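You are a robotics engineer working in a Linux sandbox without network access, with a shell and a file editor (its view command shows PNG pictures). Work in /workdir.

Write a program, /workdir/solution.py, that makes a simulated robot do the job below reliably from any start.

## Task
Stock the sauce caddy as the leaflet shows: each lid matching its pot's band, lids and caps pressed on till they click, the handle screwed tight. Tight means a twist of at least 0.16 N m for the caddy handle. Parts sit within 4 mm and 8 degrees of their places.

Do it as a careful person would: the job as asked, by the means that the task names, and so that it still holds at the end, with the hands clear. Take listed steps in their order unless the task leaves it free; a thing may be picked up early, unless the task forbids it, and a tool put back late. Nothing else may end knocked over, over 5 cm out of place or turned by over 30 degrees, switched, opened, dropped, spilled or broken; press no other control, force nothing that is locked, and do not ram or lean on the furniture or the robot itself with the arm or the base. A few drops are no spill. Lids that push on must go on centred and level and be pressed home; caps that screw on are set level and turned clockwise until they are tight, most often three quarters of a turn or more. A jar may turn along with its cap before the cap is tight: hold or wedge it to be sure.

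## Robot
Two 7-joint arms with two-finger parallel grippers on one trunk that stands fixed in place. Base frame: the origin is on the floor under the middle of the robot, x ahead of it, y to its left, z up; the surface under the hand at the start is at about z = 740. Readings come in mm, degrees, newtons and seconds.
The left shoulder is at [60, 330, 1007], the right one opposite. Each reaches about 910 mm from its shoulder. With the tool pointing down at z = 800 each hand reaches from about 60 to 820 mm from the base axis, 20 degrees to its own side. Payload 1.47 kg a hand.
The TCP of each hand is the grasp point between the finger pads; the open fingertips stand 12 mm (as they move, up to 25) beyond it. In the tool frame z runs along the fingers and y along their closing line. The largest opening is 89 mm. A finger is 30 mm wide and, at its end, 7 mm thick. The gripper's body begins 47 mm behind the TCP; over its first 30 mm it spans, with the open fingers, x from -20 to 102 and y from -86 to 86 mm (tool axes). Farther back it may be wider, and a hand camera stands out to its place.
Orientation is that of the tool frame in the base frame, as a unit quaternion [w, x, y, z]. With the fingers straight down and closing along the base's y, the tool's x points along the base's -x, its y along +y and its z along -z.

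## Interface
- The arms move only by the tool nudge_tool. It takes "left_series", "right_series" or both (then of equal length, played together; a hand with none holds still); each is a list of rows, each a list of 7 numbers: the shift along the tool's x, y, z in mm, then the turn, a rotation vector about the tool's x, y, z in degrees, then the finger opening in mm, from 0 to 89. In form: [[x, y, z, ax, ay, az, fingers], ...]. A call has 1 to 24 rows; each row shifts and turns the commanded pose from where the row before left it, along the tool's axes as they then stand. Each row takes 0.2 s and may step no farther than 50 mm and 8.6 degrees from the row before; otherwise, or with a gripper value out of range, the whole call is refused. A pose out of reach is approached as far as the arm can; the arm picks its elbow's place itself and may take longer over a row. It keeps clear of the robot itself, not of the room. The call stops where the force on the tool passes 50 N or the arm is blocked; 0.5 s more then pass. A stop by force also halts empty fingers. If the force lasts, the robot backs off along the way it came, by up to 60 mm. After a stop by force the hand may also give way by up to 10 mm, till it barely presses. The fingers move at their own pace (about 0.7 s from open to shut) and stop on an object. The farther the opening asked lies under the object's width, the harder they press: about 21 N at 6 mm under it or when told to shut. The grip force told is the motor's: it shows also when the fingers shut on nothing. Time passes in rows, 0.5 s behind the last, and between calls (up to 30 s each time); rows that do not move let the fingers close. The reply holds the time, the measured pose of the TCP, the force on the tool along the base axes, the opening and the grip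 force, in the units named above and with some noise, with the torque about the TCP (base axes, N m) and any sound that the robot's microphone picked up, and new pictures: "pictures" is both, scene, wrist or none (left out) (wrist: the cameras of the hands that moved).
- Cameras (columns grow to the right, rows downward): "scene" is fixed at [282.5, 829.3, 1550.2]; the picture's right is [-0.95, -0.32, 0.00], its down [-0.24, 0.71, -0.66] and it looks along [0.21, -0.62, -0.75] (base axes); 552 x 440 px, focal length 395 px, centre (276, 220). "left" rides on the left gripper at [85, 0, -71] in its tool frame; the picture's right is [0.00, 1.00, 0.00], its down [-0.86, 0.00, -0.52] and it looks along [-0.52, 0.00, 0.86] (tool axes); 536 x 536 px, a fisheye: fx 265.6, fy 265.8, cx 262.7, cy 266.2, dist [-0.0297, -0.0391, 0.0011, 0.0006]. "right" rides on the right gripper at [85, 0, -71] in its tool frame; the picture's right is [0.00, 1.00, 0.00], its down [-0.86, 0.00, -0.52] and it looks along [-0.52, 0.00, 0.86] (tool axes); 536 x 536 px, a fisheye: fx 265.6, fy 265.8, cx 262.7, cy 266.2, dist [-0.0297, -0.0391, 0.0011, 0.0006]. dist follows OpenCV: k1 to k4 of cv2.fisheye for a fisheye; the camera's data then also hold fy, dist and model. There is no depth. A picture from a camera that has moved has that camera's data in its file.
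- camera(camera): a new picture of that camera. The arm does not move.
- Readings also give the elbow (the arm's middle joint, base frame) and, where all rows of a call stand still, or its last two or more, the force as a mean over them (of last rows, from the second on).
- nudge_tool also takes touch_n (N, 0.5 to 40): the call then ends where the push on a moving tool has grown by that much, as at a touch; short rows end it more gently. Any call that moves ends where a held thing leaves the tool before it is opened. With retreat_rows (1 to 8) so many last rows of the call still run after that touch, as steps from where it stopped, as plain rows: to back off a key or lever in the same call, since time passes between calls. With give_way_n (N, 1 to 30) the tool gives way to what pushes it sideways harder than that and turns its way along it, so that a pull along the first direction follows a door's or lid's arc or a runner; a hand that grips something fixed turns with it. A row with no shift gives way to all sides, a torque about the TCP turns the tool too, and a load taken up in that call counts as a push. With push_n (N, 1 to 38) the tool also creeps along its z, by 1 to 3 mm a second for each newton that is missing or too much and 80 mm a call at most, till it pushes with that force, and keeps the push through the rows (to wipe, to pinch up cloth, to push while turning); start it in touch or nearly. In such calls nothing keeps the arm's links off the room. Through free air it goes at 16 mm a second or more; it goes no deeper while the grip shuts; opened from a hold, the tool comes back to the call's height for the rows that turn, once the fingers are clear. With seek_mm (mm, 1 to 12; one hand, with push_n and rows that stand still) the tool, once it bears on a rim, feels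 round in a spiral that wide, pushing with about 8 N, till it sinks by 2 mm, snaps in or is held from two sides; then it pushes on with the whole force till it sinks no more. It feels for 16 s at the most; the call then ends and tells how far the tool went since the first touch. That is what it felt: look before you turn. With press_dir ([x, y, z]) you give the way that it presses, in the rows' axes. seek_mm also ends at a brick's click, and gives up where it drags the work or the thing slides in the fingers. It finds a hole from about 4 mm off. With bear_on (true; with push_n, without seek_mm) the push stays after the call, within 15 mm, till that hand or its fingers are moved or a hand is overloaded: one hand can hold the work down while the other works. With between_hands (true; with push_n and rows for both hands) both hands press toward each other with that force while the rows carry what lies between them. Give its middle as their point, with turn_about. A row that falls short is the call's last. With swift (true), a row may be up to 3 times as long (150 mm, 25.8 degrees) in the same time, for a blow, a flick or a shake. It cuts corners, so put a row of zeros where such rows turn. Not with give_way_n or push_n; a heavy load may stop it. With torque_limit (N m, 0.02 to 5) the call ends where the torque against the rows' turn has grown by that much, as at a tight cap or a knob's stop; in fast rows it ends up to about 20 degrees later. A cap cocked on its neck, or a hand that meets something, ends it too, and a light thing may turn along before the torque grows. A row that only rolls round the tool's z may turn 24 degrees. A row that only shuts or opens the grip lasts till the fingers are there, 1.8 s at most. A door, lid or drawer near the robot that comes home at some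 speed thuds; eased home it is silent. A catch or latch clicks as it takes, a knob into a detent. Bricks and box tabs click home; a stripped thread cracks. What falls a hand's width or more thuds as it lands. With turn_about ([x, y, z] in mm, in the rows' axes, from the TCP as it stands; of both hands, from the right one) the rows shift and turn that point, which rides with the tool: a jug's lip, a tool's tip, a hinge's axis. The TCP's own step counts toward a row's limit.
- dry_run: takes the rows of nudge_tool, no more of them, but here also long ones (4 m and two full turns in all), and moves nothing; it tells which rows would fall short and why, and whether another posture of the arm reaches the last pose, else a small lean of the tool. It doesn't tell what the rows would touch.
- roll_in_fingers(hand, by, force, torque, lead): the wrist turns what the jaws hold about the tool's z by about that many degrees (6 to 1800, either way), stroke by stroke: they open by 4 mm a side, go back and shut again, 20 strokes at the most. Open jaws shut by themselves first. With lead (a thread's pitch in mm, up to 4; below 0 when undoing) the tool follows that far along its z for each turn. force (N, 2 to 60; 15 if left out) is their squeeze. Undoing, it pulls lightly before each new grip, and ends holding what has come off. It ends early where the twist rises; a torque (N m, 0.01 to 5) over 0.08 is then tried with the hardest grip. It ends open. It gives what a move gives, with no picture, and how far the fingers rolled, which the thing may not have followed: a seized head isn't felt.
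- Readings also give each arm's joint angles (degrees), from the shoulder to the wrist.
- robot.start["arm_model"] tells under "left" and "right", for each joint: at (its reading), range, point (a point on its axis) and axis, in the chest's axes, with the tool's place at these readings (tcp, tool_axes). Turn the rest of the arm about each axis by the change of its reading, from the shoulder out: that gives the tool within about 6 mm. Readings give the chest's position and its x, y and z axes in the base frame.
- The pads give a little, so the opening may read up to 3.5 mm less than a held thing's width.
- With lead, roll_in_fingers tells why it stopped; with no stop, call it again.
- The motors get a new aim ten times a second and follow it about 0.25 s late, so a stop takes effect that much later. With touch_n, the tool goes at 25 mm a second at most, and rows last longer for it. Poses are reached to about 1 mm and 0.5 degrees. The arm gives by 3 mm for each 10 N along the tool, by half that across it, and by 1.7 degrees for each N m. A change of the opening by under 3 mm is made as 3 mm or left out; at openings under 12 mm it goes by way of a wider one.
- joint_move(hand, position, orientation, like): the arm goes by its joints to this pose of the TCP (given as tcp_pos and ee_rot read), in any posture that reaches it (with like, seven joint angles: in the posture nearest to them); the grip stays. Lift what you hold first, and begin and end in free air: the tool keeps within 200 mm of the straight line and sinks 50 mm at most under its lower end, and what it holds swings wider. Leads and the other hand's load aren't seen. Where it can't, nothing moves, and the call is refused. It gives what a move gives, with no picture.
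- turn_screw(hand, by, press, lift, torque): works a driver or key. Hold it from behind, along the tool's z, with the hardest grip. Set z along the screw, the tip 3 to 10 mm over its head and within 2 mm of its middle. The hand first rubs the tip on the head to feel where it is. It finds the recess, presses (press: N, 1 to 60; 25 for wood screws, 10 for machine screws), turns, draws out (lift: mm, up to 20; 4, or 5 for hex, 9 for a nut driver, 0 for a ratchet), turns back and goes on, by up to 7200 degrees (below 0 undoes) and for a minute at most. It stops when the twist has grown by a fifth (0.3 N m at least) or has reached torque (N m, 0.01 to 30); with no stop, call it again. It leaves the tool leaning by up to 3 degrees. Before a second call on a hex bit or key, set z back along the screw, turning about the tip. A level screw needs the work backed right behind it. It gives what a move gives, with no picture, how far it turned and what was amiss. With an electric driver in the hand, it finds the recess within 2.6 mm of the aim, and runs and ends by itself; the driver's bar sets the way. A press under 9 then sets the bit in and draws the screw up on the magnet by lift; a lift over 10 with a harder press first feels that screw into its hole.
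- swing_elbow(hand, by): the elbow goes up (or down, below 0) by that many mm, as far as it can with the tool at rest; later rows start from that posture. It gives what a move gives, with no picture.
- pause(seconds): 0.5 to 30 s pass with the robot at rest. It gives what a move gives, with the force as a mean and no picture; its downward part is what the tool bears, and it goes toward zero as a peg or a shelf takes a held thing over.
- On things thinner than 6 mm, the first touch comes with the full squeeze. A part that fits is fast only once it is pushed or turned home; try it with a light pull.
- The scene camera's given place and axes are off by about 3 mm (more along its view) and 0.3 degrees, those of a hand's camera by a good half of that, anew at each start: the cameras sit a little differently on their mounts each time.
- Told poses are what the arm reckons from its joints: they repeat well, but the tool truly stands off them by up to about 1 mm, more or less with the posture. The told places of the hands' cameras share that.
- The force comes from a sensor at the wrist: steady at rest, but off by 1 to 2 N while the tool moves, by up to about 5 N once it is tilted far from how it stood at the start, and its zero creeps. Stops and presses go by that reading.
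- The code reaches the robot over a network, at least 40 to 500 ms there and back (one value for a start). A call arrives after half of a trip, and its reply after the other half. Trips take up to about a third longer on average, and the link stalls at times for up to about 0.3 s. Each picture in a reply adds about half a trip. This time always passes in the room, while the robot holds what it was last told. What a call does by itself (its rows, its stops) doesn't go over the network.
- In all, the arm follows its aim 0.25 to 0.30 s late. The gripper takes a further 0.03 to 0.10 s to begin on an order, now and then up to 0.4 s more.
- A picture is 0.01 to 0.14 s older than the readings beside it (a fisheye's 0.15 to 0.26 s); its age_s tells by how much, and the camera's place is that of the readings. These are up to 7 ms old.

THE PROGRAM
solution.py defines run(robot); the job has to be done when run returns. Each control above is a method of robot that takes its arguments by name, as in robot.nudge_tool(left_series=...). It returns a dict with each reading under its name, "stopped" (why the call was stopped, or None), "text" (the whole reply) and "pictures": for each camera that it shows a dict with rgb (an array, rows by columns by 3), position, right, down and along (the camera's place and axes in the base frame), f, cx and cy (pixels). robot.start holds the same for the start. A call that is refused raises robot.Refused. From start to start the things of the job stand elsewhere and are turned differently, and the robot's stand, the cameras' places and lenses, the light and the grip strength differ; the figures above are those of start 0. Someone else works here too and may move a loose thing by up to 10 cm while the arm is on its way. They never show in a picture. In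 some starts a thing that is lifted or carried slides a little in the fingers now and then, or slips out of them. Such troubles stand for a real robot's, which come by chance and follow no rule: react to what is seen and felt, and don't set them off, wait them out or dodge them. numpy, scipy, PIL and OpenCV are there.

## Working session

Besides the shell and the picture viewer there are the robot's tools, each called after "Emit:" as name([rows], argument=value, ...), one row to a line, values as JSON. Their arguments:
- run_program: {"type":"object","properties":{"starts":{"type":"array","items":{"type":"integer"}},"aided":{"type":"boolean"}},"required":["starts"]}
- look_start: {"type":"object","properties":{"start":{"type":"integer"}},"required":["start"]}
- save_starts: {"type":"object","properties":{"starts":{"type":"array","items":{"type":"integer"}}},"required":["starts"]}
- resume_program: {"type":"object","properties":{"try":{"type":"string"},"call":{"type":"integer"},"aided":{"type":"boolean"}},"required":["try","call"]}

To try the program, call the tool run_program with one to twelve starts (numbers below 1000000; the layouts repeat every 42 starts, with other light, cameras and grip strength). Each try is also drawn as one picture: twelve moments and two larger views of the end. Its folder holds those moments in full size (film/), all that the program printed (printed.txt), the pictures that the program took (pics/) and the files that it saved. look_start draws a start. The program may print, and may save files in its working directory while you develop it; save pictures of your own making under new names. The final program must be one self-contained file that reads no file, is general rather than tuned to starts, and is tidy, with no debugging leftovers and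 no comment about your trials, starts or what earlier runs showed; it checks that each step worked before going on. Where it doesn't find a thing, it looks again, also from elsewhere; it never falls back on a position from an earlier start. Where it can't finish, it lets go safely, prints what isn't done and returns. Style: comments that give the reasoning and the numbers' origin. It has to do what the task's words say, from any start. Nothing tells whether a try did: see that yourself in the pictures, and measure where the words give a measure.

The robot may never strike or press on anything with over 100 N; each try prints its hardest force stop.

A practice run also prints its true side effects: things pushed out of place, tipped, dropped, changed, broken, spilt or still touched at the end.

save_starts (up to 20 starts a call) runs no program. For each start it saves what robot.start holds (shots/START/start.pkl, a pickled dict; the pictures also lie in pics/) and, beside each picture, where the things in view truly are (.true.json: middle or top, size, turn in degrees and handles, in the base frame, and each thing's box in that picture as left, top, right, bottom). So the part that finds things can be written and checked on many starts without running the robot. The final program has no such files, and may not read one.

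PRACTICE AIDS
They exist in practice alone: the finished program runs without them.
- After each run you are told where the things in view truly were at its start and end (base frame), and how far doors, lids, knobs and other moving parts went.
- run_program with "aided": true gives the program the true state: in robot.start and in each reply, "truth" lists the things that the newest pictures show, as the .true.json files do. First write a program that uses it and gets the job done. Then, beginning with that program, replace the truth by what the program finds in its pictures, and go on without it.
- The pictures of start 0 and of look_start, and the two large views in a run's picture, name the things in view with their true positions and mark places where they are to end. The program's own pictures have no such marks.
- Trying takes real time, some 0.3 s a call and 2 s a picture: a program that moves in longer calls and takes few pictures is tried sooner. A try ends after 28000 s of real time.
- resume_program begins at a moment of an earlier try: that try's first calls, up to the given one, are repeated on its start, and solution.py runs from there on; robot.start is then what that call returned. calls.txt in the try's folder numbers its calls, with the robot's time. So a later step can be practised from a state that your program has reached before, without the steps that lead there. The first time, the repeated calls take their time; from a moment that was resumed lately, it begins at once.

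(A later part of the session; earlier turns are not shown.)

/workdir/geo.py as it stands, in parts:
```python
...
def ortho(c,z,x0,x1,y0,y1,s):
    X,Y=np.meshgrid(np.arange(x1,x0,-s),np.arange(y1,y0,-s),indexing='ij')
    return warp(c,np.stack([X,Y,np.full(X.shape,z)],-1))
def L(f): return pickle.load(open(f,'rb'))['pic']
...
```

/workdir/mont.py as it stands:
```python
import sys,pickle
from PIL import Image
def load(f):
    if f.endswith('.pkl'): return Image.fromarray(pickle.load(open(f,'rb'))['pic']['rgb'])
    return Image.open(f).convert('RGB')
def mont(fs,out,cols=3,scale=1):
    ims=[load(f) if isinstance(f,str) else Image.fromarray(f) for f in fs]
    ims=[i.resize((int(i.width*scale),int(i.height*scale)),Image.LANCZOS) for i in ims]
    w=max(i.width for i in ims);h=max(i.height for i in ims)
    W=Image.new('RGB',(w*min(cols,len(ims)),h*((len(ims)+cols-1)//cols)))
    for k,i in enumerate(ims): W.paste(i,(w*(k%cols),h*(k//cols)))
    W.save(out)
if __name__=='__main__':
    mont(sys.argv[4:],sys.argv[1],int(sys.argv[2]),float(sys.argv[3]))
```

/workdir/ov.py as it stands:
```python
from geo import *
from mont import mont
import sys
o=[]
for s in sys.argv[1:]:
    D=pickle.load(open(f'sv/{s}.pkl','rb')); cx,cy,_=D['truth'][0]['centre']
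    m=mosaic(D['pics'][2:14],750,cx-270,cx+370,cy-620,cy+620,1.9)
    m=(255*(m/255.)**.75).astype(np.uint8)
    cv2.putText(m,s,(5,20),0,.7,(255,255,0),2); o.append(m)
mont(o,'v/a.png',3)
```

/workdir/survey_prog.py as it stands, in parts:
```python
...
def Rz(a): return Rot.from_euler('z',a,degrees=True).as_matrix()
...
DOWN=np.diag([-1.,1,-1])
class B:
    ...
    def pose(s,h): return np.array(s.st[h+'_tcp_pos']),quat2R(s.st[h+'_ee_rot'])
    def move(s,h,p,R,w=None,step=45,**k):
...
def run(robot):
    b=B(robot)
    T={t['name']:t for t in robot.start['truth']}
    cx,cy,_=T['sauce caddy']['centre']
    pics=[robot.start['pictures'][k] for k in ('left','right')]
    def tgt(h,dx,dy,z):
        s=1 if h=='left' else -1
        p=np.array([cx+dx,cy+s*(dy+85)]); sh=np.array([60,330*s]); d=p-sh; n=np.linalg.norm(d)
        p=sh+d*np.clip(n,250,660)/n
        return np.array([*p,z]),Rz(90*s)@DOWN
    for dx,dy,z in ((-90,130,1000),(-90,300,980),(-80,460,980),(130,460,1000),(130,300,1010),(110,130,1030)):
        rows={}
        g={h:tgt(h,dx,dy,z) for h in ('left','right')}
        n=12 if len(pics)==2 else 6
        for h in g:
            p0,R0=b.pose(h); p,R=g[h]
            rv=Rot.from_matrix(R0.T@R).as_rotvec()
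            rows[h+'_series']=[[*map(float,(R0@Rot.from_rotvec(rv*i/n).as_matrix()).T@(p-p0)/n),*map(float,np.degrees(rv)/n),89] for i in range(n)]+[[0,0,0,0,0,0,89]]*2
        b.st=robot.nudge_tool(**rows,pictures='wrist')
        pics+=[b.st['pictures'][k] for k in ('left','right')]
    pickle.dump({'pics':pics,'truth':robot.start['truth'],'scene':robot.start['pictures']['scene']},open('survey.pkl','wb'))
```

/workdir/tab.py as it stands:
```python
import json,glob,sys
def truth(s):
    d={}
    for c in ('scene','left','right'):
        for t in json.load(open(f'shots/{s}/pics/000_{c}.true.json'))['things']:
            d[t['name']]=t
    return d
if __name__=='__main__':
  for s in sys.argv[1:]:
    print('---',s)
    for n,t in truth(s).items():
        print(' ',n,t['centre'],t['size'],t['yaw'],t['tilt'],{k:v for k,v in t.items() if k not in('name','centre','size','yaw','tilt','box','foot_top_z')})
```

View /workdir/v/a.png

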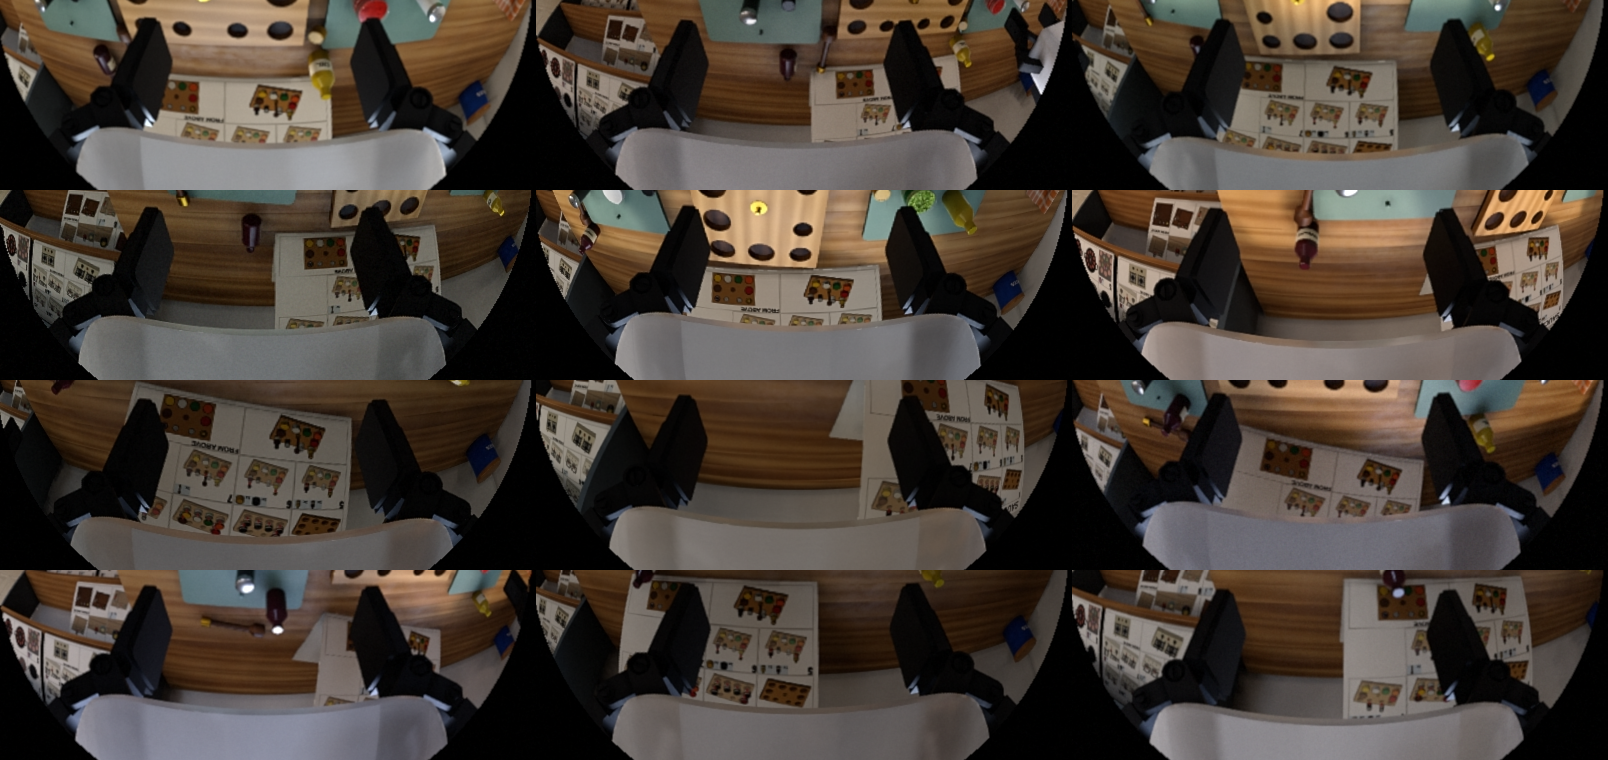

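```bash
cd /workdir
cp solution.py survey_prog.py; cat lib0.py > solution.py; cat >> solution.py <<'E'
def run(robot):
    b=B(robot)
    T={t['name']:np.array(t['centre']) for t in robot.start['truth']}
    def show(tag,h='left'):
        s=b.st; extra={k:v for k,v in s.items() if not k.startswith(('left','right','chest','text','truth','pictures'))}
        print(tag,s[h+'_tcp_pos'],s[h+'_ee_rot'],s[h+'_contact_force'],s[h+'_width'],s[h+'_gripper_force'],extra)
    def rows(r,h='left',**k): b.st=robot.nudge_tool(**{h+'_series':r},**k); b.w[h]=r[-1][-1]
    def pic(n,h='left'):
        c=b.pic(h,n)['pictures'][h]; p,R=b.pose(h); print('   cam',n,np.round(R.T@(c['position']-p),2))
        pickle.dump({'pic':c,'p':p,'R':R,'w':b.st[h+'_width']},open(n+'.pkl','wb'))
    R=Rz(180)@DOWN; R9=Rz(90)@DOWN
    C=T['sauce caddy']; hole=lambda x,y: (C+Rz(-91)@[x,y,0])[:2]
    b.move('right',[400,-350,1000],Rz(-90)@DOWN)
    b.move('left',[*(C[:2]+[0,40]),900],R9); pic('c0')
    b.move('left',[*(C[:2]+[-40,0]),900],R); pic('c1')
    b.move('left',[*(C[:2]+[-10,0]),830],R); pic('c2')
    p=T['tomato pot']
    b.move('left',[*p[:2],840],R); show('hover')
    for i in range(2): rows([[0,0,0,0,0,0,89]]); show('zero')
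    for i in range(3): b.move('left',[*p[:2],840],R); show('corr')
    pic('pot_hover')
    b.move('left',[*p[:2],800],R,w=70,touch_n=5); show('down')
    rows([[0,0,0,0,0,0,40]]); show('grip'); pic('pot_grip')
    b.move('left',[*p[:2],860],R); show('lift')
    q=hole(-111,2)
    b.move('left',[*q,860],R); b.move('left',[*q,825],R); b.move('left',[*q,825],R); show('over'); pic('pot_over')
    b.move('left',[*q,785],R,touch_n=5); show('in')
    rows([[0,0,0,0,0,0,62]]); show('open')
    b.move('left',[*q,850],R); pic('pot_in')
    p=T['red pot lid']
    b.move('left',[*p[:2],880],R9,w=89); b.move('left',[*p[:2],810],R9,w=72); b.move('left',[*p[:2],810],R9); pic('lid_hover')
    b.move('left',[*p[:2],775],R9,touch_n=5); show('down')
    rows([[0,0,0,0,0,0,48]]); show('grip'); pic('lid_grip')
    b.move('left',[*p[:2],870],R9); show('lift')
    b.move('left',[*q,870],R);b.move('left',[*q,825],R); b.move('left',[*q,825],R); show('over'); pic('lid_over')
    b.move('left',[*q,795],R,touch_n=4); show('touch'); pic('lid_touch')
    rows([[0,0,0,0,0,0,48]]*6,push_n=15); show('push15')
    rows([[0,0,0,0,0,0,48]]*6,push_n=36); show('push36'); pic('lid_push'); print(b.st['text'])
    rows([[0,0,0,0,0,0,70]]); show('open')
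    b.move('left',[*q,850],R); pic('lid_on')
    rows([[0,0,0,0,0,0,25]]); show('narrow')
    b.move('left',[*q,800],R,touch_n=4); show('touch')
    rows([[0,0,0,0,0,0,25]]*6,push_n=36); show('push36')
    b.move('left',[*q,880],R,w=89)
    for n,p in (('salt',T['small salt shaker']),('ycap',[545,473]),('oil',[680,650])):
        b.move('left',[*p[:2],850],R); pic(n+'0')
        b.move('left',[*p[:2],850],R9); pic(n+'1')
    Rr=Rz(-90)@DOWN
    for n,p in (('onion',T['onion pot']),('handle',[660,-50]),('vin',T['vinegar cruet'])):
        b.move('right',[*p[:2],900],Rr)
        b.move('right',[p[0],p[1]-60,830],Rr); pic(n+'0','right')
        b.move('right',[p[0]-60,p[1],830],Rz(-179)@DOWN); pic(n+'1','right')
        b.move('right',[*p[:2],900],Rr)
E
```

```text
(no output)
```

Emit:
run_program(starts=[8], aided=true)

```text
start 8: the program ran to its end; ended at 112 s after 80 calls; force stops 0; side effects: none; picture: runs/009_start8/film.png
truly, at the start (base frame, mm): sauce caddy middle [535.0, 194.0, 760.0], turned -91.0 degrees; carrot pot middle [385.0, 490.0, 773.0], turned -90.0 degrees; celery pot middle [468.0, 600.0, 773.0], turned -165.0 degrees; onion pot middle [354.0, -307.0, 764.0], turned -174.0 degrees; garlic pot middle [466.0, -25.0, 773.0], turned 15.0 degrees; tomato pot middle [480.0, 397.0, 773.0], turned 46.0 degrees; walnut pot middle [336.0, -178.0, 773.0], turned -89.0 degrees; oil cruet middle [718.0, 678.0, 760.0], turned 138.0 degrees; vinegar cruet middle [723.0, -213.0, 760.0], turned 89.0 degrees; small salt shaker middle [543.0, 530.0, 783.0], turned -90.0 degrees; small pepper shaker middle [513.0, -213.0, 783.0], turned -43.0 degrees; orange pot lid middle [553.0, 618.0, 755.0], turned -89.0 degrees; green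 pot lid middle [345.0, 387.0, 754.0], turned 117.0 degrees; white pot lid middle [449.0, -138.0, 756.0], turned -91.0 degrees; yellow pot lid middle [360.0, -9.0, 755.0], turned -11.0 degrees; red pot lid middle [364.0, 587.0, 756.0], turned 80.0 degrees
truly, at the end (base frame, mm): sauce caddy middle [536.0, 194.0, 760.0], turned -91.0 degrees; carrot pot middle [385.0, 490.0, 773.0], turned -90.0 degrees; celery pot middle [468.0, 600.0, 773.0], turned -165.0 degrees; onion pot middle [354.0, -307.0, 764.0], turned -174.0 degrees; garlic pot middle [466.0, -25.0, 773.0], turned 15.0 degrees; tomato pot middle [541.0, 305.0, 771.0], turned 46.0 degrees; walnut pot middle [336.0, -178.0, 773.0], turned -89.0 degrees; oil cruet middle [718.0, 678.0, 760.0], turned 138.0 degrees; vinegar cruet middle [723.0, -213.0, 760.0], turned 89.0 degrees; small salt shaker middle [543.0, 530.0, 783.0], turned -90.0 degrees; small pepper shaker middle [513.0, -213.0, 783.0], turned -43.0 degrees; orange pot lid middle [553.0, 618.0, 755.0], turned -89.0 degrees; green pot lid middle [345.0, 387.0, 754.0], turned 117.0 degrees; white pot lid middle [449.0, -138.0, 756.0], turned -91.0 degrees; red pot lid middle [541.0, 305.0, 792.0], turned 173.0 degrees; brown pot lid middle [447.0, -218.0, 756.0], turned -91.0 degrees
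ed': None, 'time_s': 52.1}
push36 [543.6, 304.8, 786.0] [0.0, 1.0, 0.001, 0.005] [-6.1, 0.2, 26.6] 55.2 26.1 {'stopped': None, 'time_s': 54.0, 'heard': 'snap'}
   cam lid_push [ 85.91   0.17 -70.84]
time_s: 54.0
left_tcp_pos: [543.6, 304.8, 786.0]
left_ee_rot: [0.0, 1.0, 0.001, 0.005]
left_contact_force: [-6.1, 0.2, 26.6]
left_mean force: [-3.11, 0.47, 18.05]
left_ft_torque: [0.19, 0.22, -0.02]
left_width: 55.2
left_gripper_force: 26.1
left_joint angles: [23.1, 20.3, -20.2, 125.5, 11.9, 35.3, -5.5]
left_elbow: [203.0, 289.1, 1264.8]
right_tcp_pos: [399.2, -350.5, 1000.3]
right_ee_rot: [0.001, 0.707, 0.708, 0.001]
right_contact_force: [0.1, 0.3, -0.1]
right_mean force: [-0.01, 0.26, -0.23]
right_ft_torque: [-0.05, 0.01, 0.0]
right_width: 88.9
right_gripper_force: 0.1
right_joint angles: [44.3, -35.6, -38.8, 135.9, -22.2, 74.4, -72.7]
right_elbow: [-15.1, -448.9, 1268.9]
left joints allow a turn about the tool's z of: [220.0, -210.0]
chest position: [-0.5, -0.2, 1007.1]
chest axes: [[1.0, 0.0, 0.0006], [0.0, 1.0, 0.0003], [-0.0006, -0.0003, 1.0]]
heard: snap
open [542.9, 304.7, 786.2] [0.0, 1.0, 0.001, 0.005] [-0.1, -0.1, 0.1] 70.4 0.0 {'stopped': None, 'time_s': 56.1}
   cam lid_on [ 86.74   0.13 -70.6 ]
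narrow [534.9, 304.8, 835.8] [-0.001, 1.0, 0.001, -0.005] [0.1, 0.1, 0.2] 25.3 0.1 {'stopped': None, 'time_s': 58.7}
STOP stopped in row 1 (left hand): the force on the tool changed by as much as was asked; the commanded pose now lies on the row's line, as far along as the tool got
touch [536.9, 304.4, 823.6] [-0.001, 1.0, 0.001, -0.005] [-0.6, 0.0, 1.2] 25.3 0.0 {'stopped': "stopped in row 1 (left hand): the force on the tool changed by as much as was asked; the commanded pose now lies on the row's line, as far along as the tool got", 'time_s': 60.2, 'stopped in row 1 (left hand)': "the force on the tool changed by as much as was asked; the commanded pose now lies on the row's line, as far along as the tool got"}
push36 [538.9, 304.9, 823.0] [0.001, 1.0, 0.003, -0.003] [-15.1, 0.9, 35.1] 22.4 9.1 {'stopped': None, 'time_s': 62.1}
   cam salt0 [ 86.16   0.15 -70.17]
   cam salt1 [ 85.1   -1.3  -70.26]
   cam ycap0 [ 86.     0.29 -70.5 ]
   cam ycap1 [ 85.4   -1.12 -70.48]
   cam oil0 [ 85.82   0.12 -69.74]
   cam oil1 [ 85.1   -1.1  -70.24]
   cam onion0 [ 85.3    0.11 -69.18]
   cam onion1 [ 84.6   -0.53 -69.57]
   cam handle0 [ 85.6   -0.42 -69.74]
   cam handle1 [ 84.72  -0.74 -69.2 ]
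   cam vin0 [ 84.7   -0.37 -69.58]
   cam vin1 [ 84.66  -0.55 -69.73]
```

```bash
cd /workdir; R=runs/009_start8; head -36 $R/printed.txt | cut -c1-150; python3 mont.py v/a.png 4 0.9 $R/c0.pkl $R/c2.pkl $R/pot_hover.pkl $R/pot_grip.pkl $R/pot_over.pkl $R/pot_in.pkl $R/lid_hover.pkl $R/lid_over.pkl $R/lid_push.pkl $R/lid_on.pkl $R/salt0.pkl $R/ycap1.pkl
```

```text
   cam c0 [ 84.6   -0.96 -70.52]
   cam c1 [ 86.28   0.13 -70.16]
   cam c2 [ 86.38   0.3  -70.82]
hover [479.5, 397.9, 840.2] [0.0, 1.0, -0.001, 0.0] [0.1, -0.1, 0.3] 88.9 0.0 {'stopped': None, 'time_s': 13.2}
zero [479.9, 397.5, 840.1] [0.0, 1.0, -0.001, 0.0] [0.0, -0.2, 0.0] 88.9 0.1 {'stopped': None, 'time_s': 14.0}
zero [479.8, 397.4, 840.1] [0.0, 1.0, -0.001, 0.0] [0.0, -0.2, 0.0] 88.9 0.0 {'stopped': None, 'time_s': 14.9}
corr [480.6, 396.4, 840.1] [0.0, 1.0, -0.001, 0.0] [0.0, -0.1, -0.2] 88.9 0.1 {'stopped': None, 'time_s': 15.8}
corr [479.9, 397.3, 840.2] [0.0, 1.0, 0.003, 0.0] [-0.3, -0.1, -0.2] 88.9 0.0 {'stopped': None, 'time_s': 16.6}
corr [479.8, 397.2, 839.0] [0.0, 1.0, -0.001, -0.001] [0.1, -0.1, 0.0] 88.9 0.0 {'stopped': None, 'time_s': 17.5}
   cam pot_hover [ 8.606e+01  3.000e-02 -7.047e+01]
down [479.7, 396.7, 800.1] [0.0, 1.0, -0.001, -0.001] [-0.1, -0.3, 0.1] 70.0 0.0 {'stopped': None, 'time_s': 20.0}
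grip [479.6, 396.8, 800.0] [0.003, 1.0, -0.001, 0.003] [-0.2, -0.3, 0.0] 48.8 22.5 {'stopped': None, 'time_s': 21.2}
   cam pot_grip [ 8.662e+01  5.000e-02 -7.048e+01]
lift [481.1, 397.2, 860.9] [-0.001, 1.0, 0.002, -0.002] [0.0, -0.2, -0.7] 48.8 28.4 {'stopped': None, 'time_s': 23.1}
over [538.7, 304.8, 824.1] [0.001, 1.0, 0.0, -0.001] [0.1, -0.1, -0.7] 48.8 27.4 {'stopped': None, 'time_s': 27.6}
   cam pot_over [ 86.16   0.34 -70.47]
STOP stopped in row 1 (left hand): the force on the tool changed by as much as was asked; the commanded pose now lies on the row's line, as far along 
in [539.1, 306.1, 798.1] [0.002, 1.0, 0.0, -0.001] [-0.2, -0.1, 0.4] 48.8 27.7 {'stopped': "stopped in row 1 (left hand): the force on the tool change
open [539.0, 306.1, 798.1] [0.002, 1.0, 0.0, -0.001] [-0.1, -0.1, 0.1] 61.6 0.0 {'stopped': None, 'time_s': 31.0}
   cam pot_in [ 8.633e+01 -8.000e-02 -7.058e+01]
   cam lid_hover [ 85.2   -1.04 -70.1 ]
down [363.6, 587.1, 775.2] [0.0, -0.706, 0.708, 0.0] [0.0, -0.2, 0.3] 71.5 0.0 {'stopped': None, 'time_s': 39.6}
grip [363.5, 587.0, 775.3] [0.0, -0.706, 0.708, 0.0] [0.2, -0.1, 0.4] 56.1 27.6 {'stopped': None, 'time_s': 41.6}
   cam lid_grip [ 85.2   -0.94 -70.3 ]
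lift [363.5, 586.9, 870.1] [0.0, -0.706, 0.708, 0.0] [0.1, -0.1, -0.2] 56.1 27.4 {'stopped': None, 'time_s': 43.1}
over [538.6, 304.4, 826.0] [0.0, 1.0, 0.0, -0.002] [-0.1, -0.1, 0.1] 56.1 27.5 {'stopped': None, 'time_s': 48.3}
   cam lid_over [ 86.02  -0.2  -70.54]
STOP stopped in row 1 (left hand): the force on the tool changed by as much as was asked; the commanded pose now lies on the row's line, as far along 
touch [538.8, 304.9, 816.1] [0.0, 1.0, 0.0, -0.002] [0.4, 0.0, -0.1] 56.1 28.0 {'stopped': "stopped in row 1 (left hand): the force on the tool change
   cam lid_touch [ 86.22   0.1  -70.25]
push15 [540.9, 304.7, 810.4] [0.002, 1.0, 0.001, 0.003] [-3.7, 0.7, 14.0] 56.1 27.7 {'stopped': None, 'time_s': 52.1}
push36 [543.6, 304.8, 786.0] [0.0, 1.0, 0.001, 0.005] [-6.1, 0.2, 26.6] 55.2 26.1 {'stopped': None, 'time_s': 54.0, 'heard': 'snap'}
   cam lid_push [ 85.91   0.17 -70.84]
time_s: 54.0
left_tcp_pos: [543.6, 304.8, 786.0]
left_ee_rot: [0.0, 1.0, 0.001, 0.005]
```

View /workdir/v/a.png

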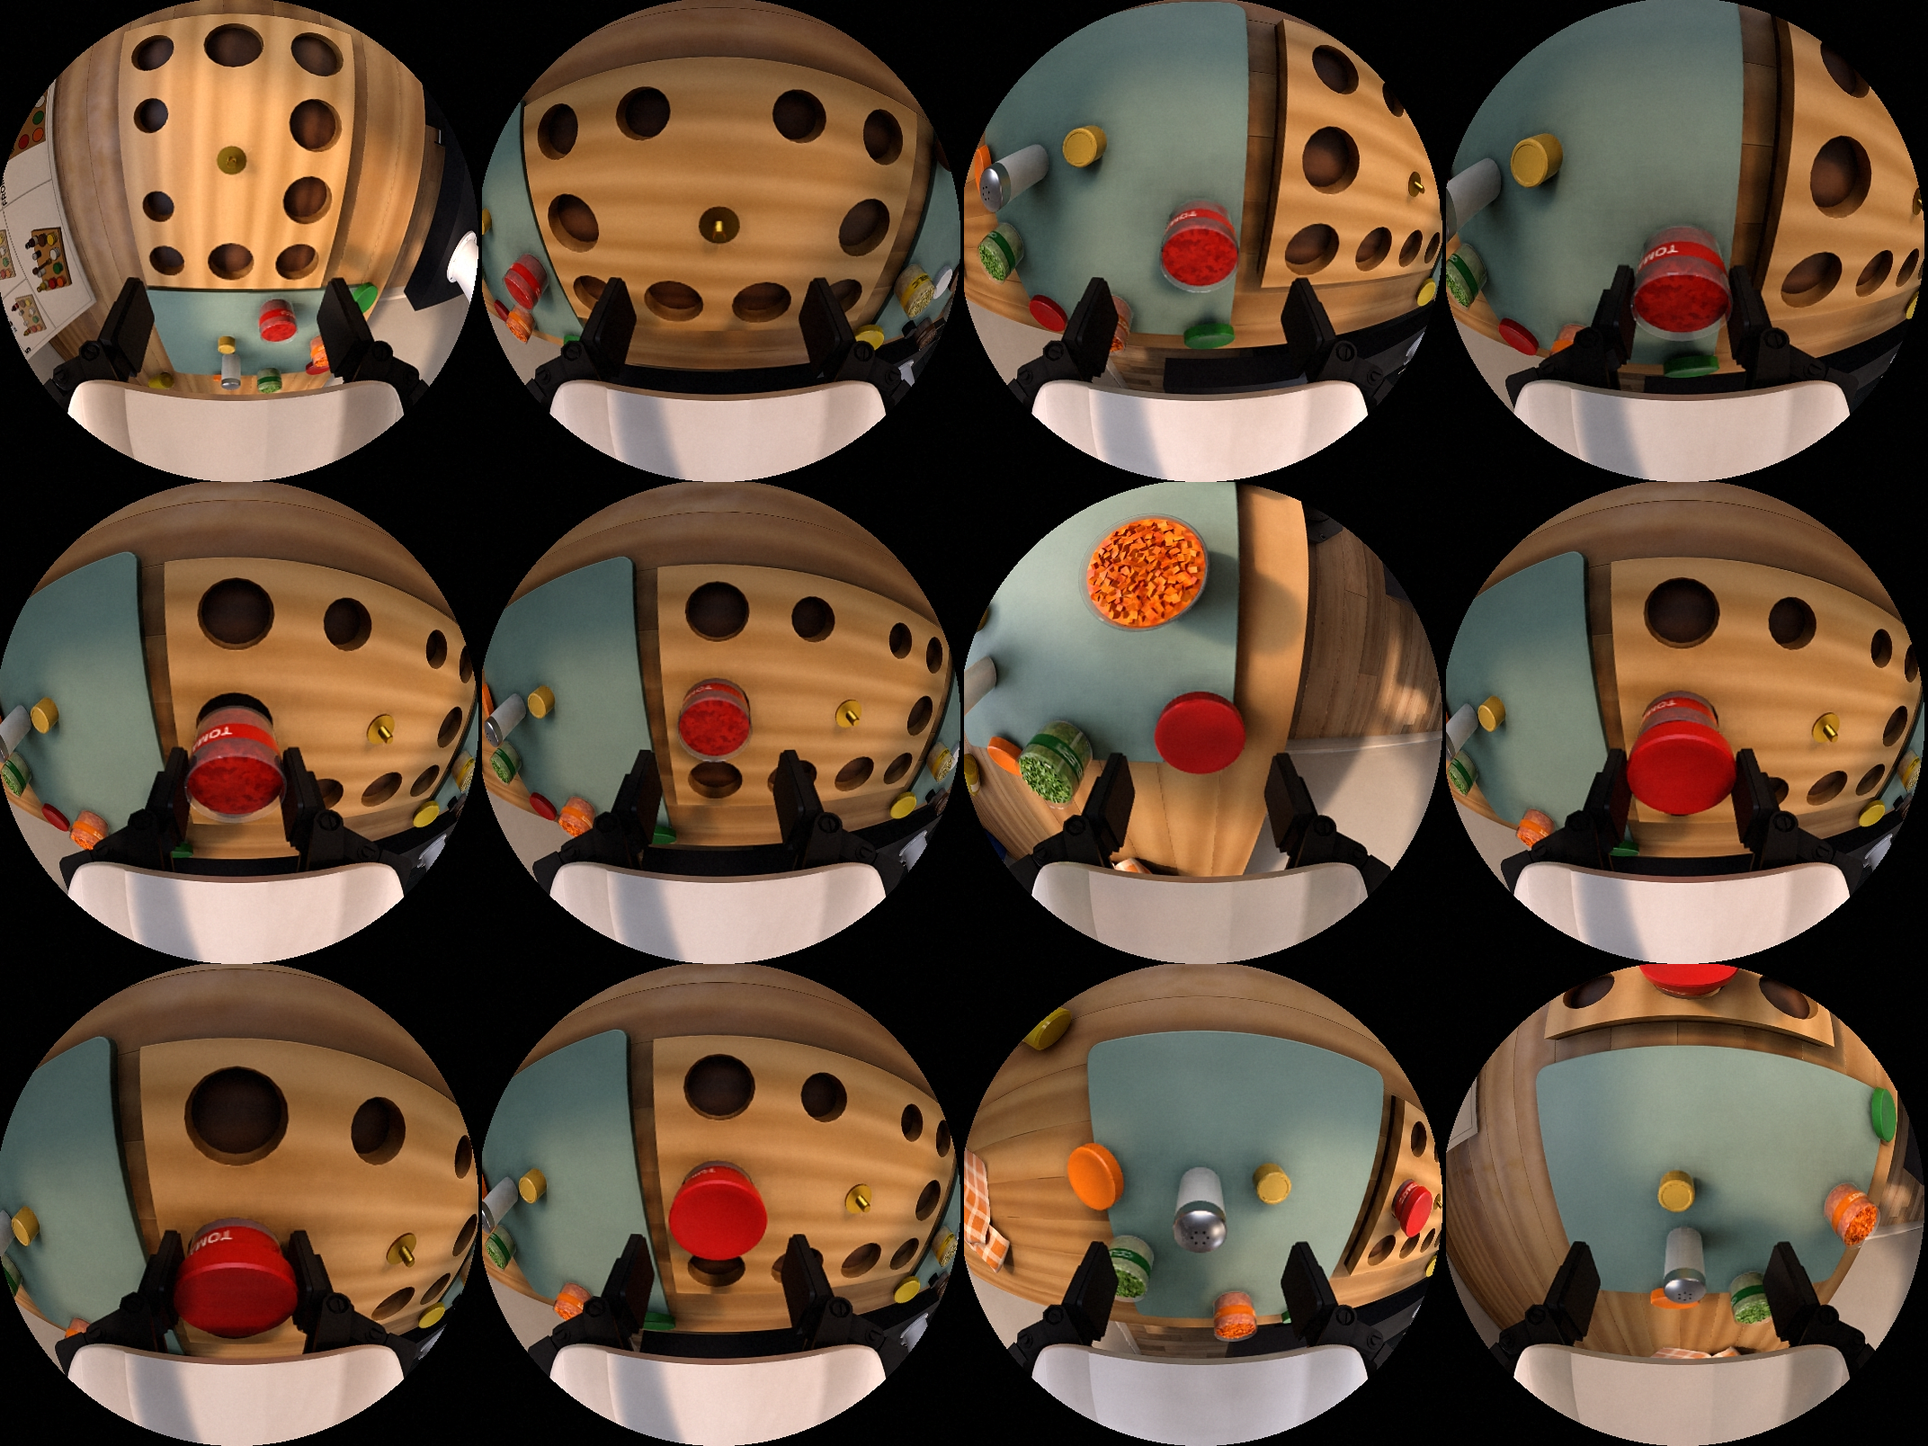

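```bash
cd /workdir
python3 -c "
from geo import *
from mont import mont
R='runs/009_start8/'
o=[]
for n,z,x,y in (('oil0',760,718,678),('vin0',760,723,-213),('onion0',764.5,354,-307),('handle0',752,660,-50),('handle1',752,660,-50),('onion1',764.5,354,-307)):
    c=L(R+n+'.pkl'); print(n,c['position'])
    m=ortho(c,z,x-75,x+75,y-75,y+75,.25); m=(255*(m/255.)**.75).astype(np.uint8)
    for k in range(20,600,40): m[k,::8]=255; m[::8,k]=255
    o.append(m)
mont(o,'v/a.png',3)
"
```

```text
oil0 [765.  650.  918.4]
vin0 [ 722.7 -187.2  899.9]
onion0 [ 354.3 -282.   900. ]
handle0 [659.7 -24.5 899.5]
handle1 [684.9 -48.3 899.4]
onion1 [ 379.  -303.9  899.5]
```

View /workdir/v/a.png

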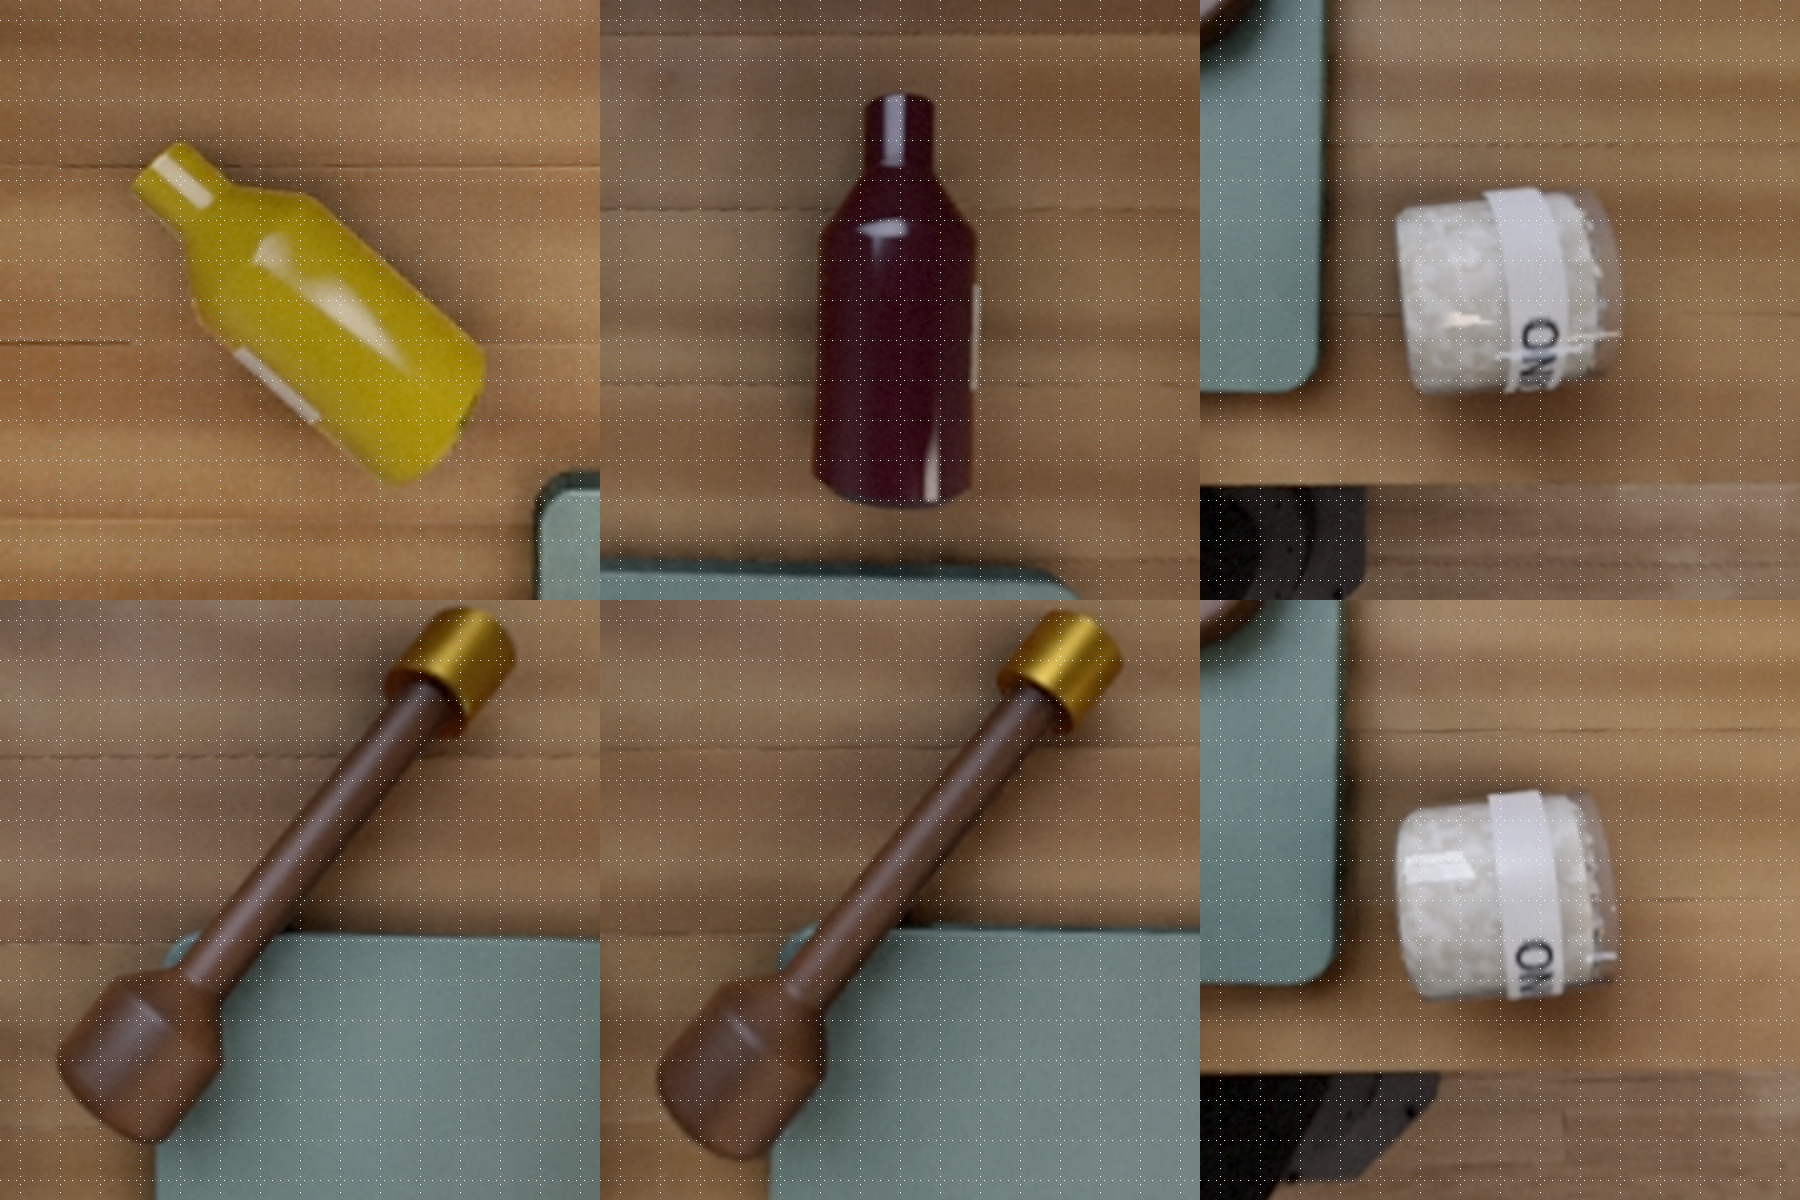

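```bash
cd /workdir
sed -i 's/n=12 if len(pics)==2 else 6/n=12 if len(pics)==2 else 9/' survey_prog.py; cp survey_prog.py solution.py
```

```text
(no output)
```

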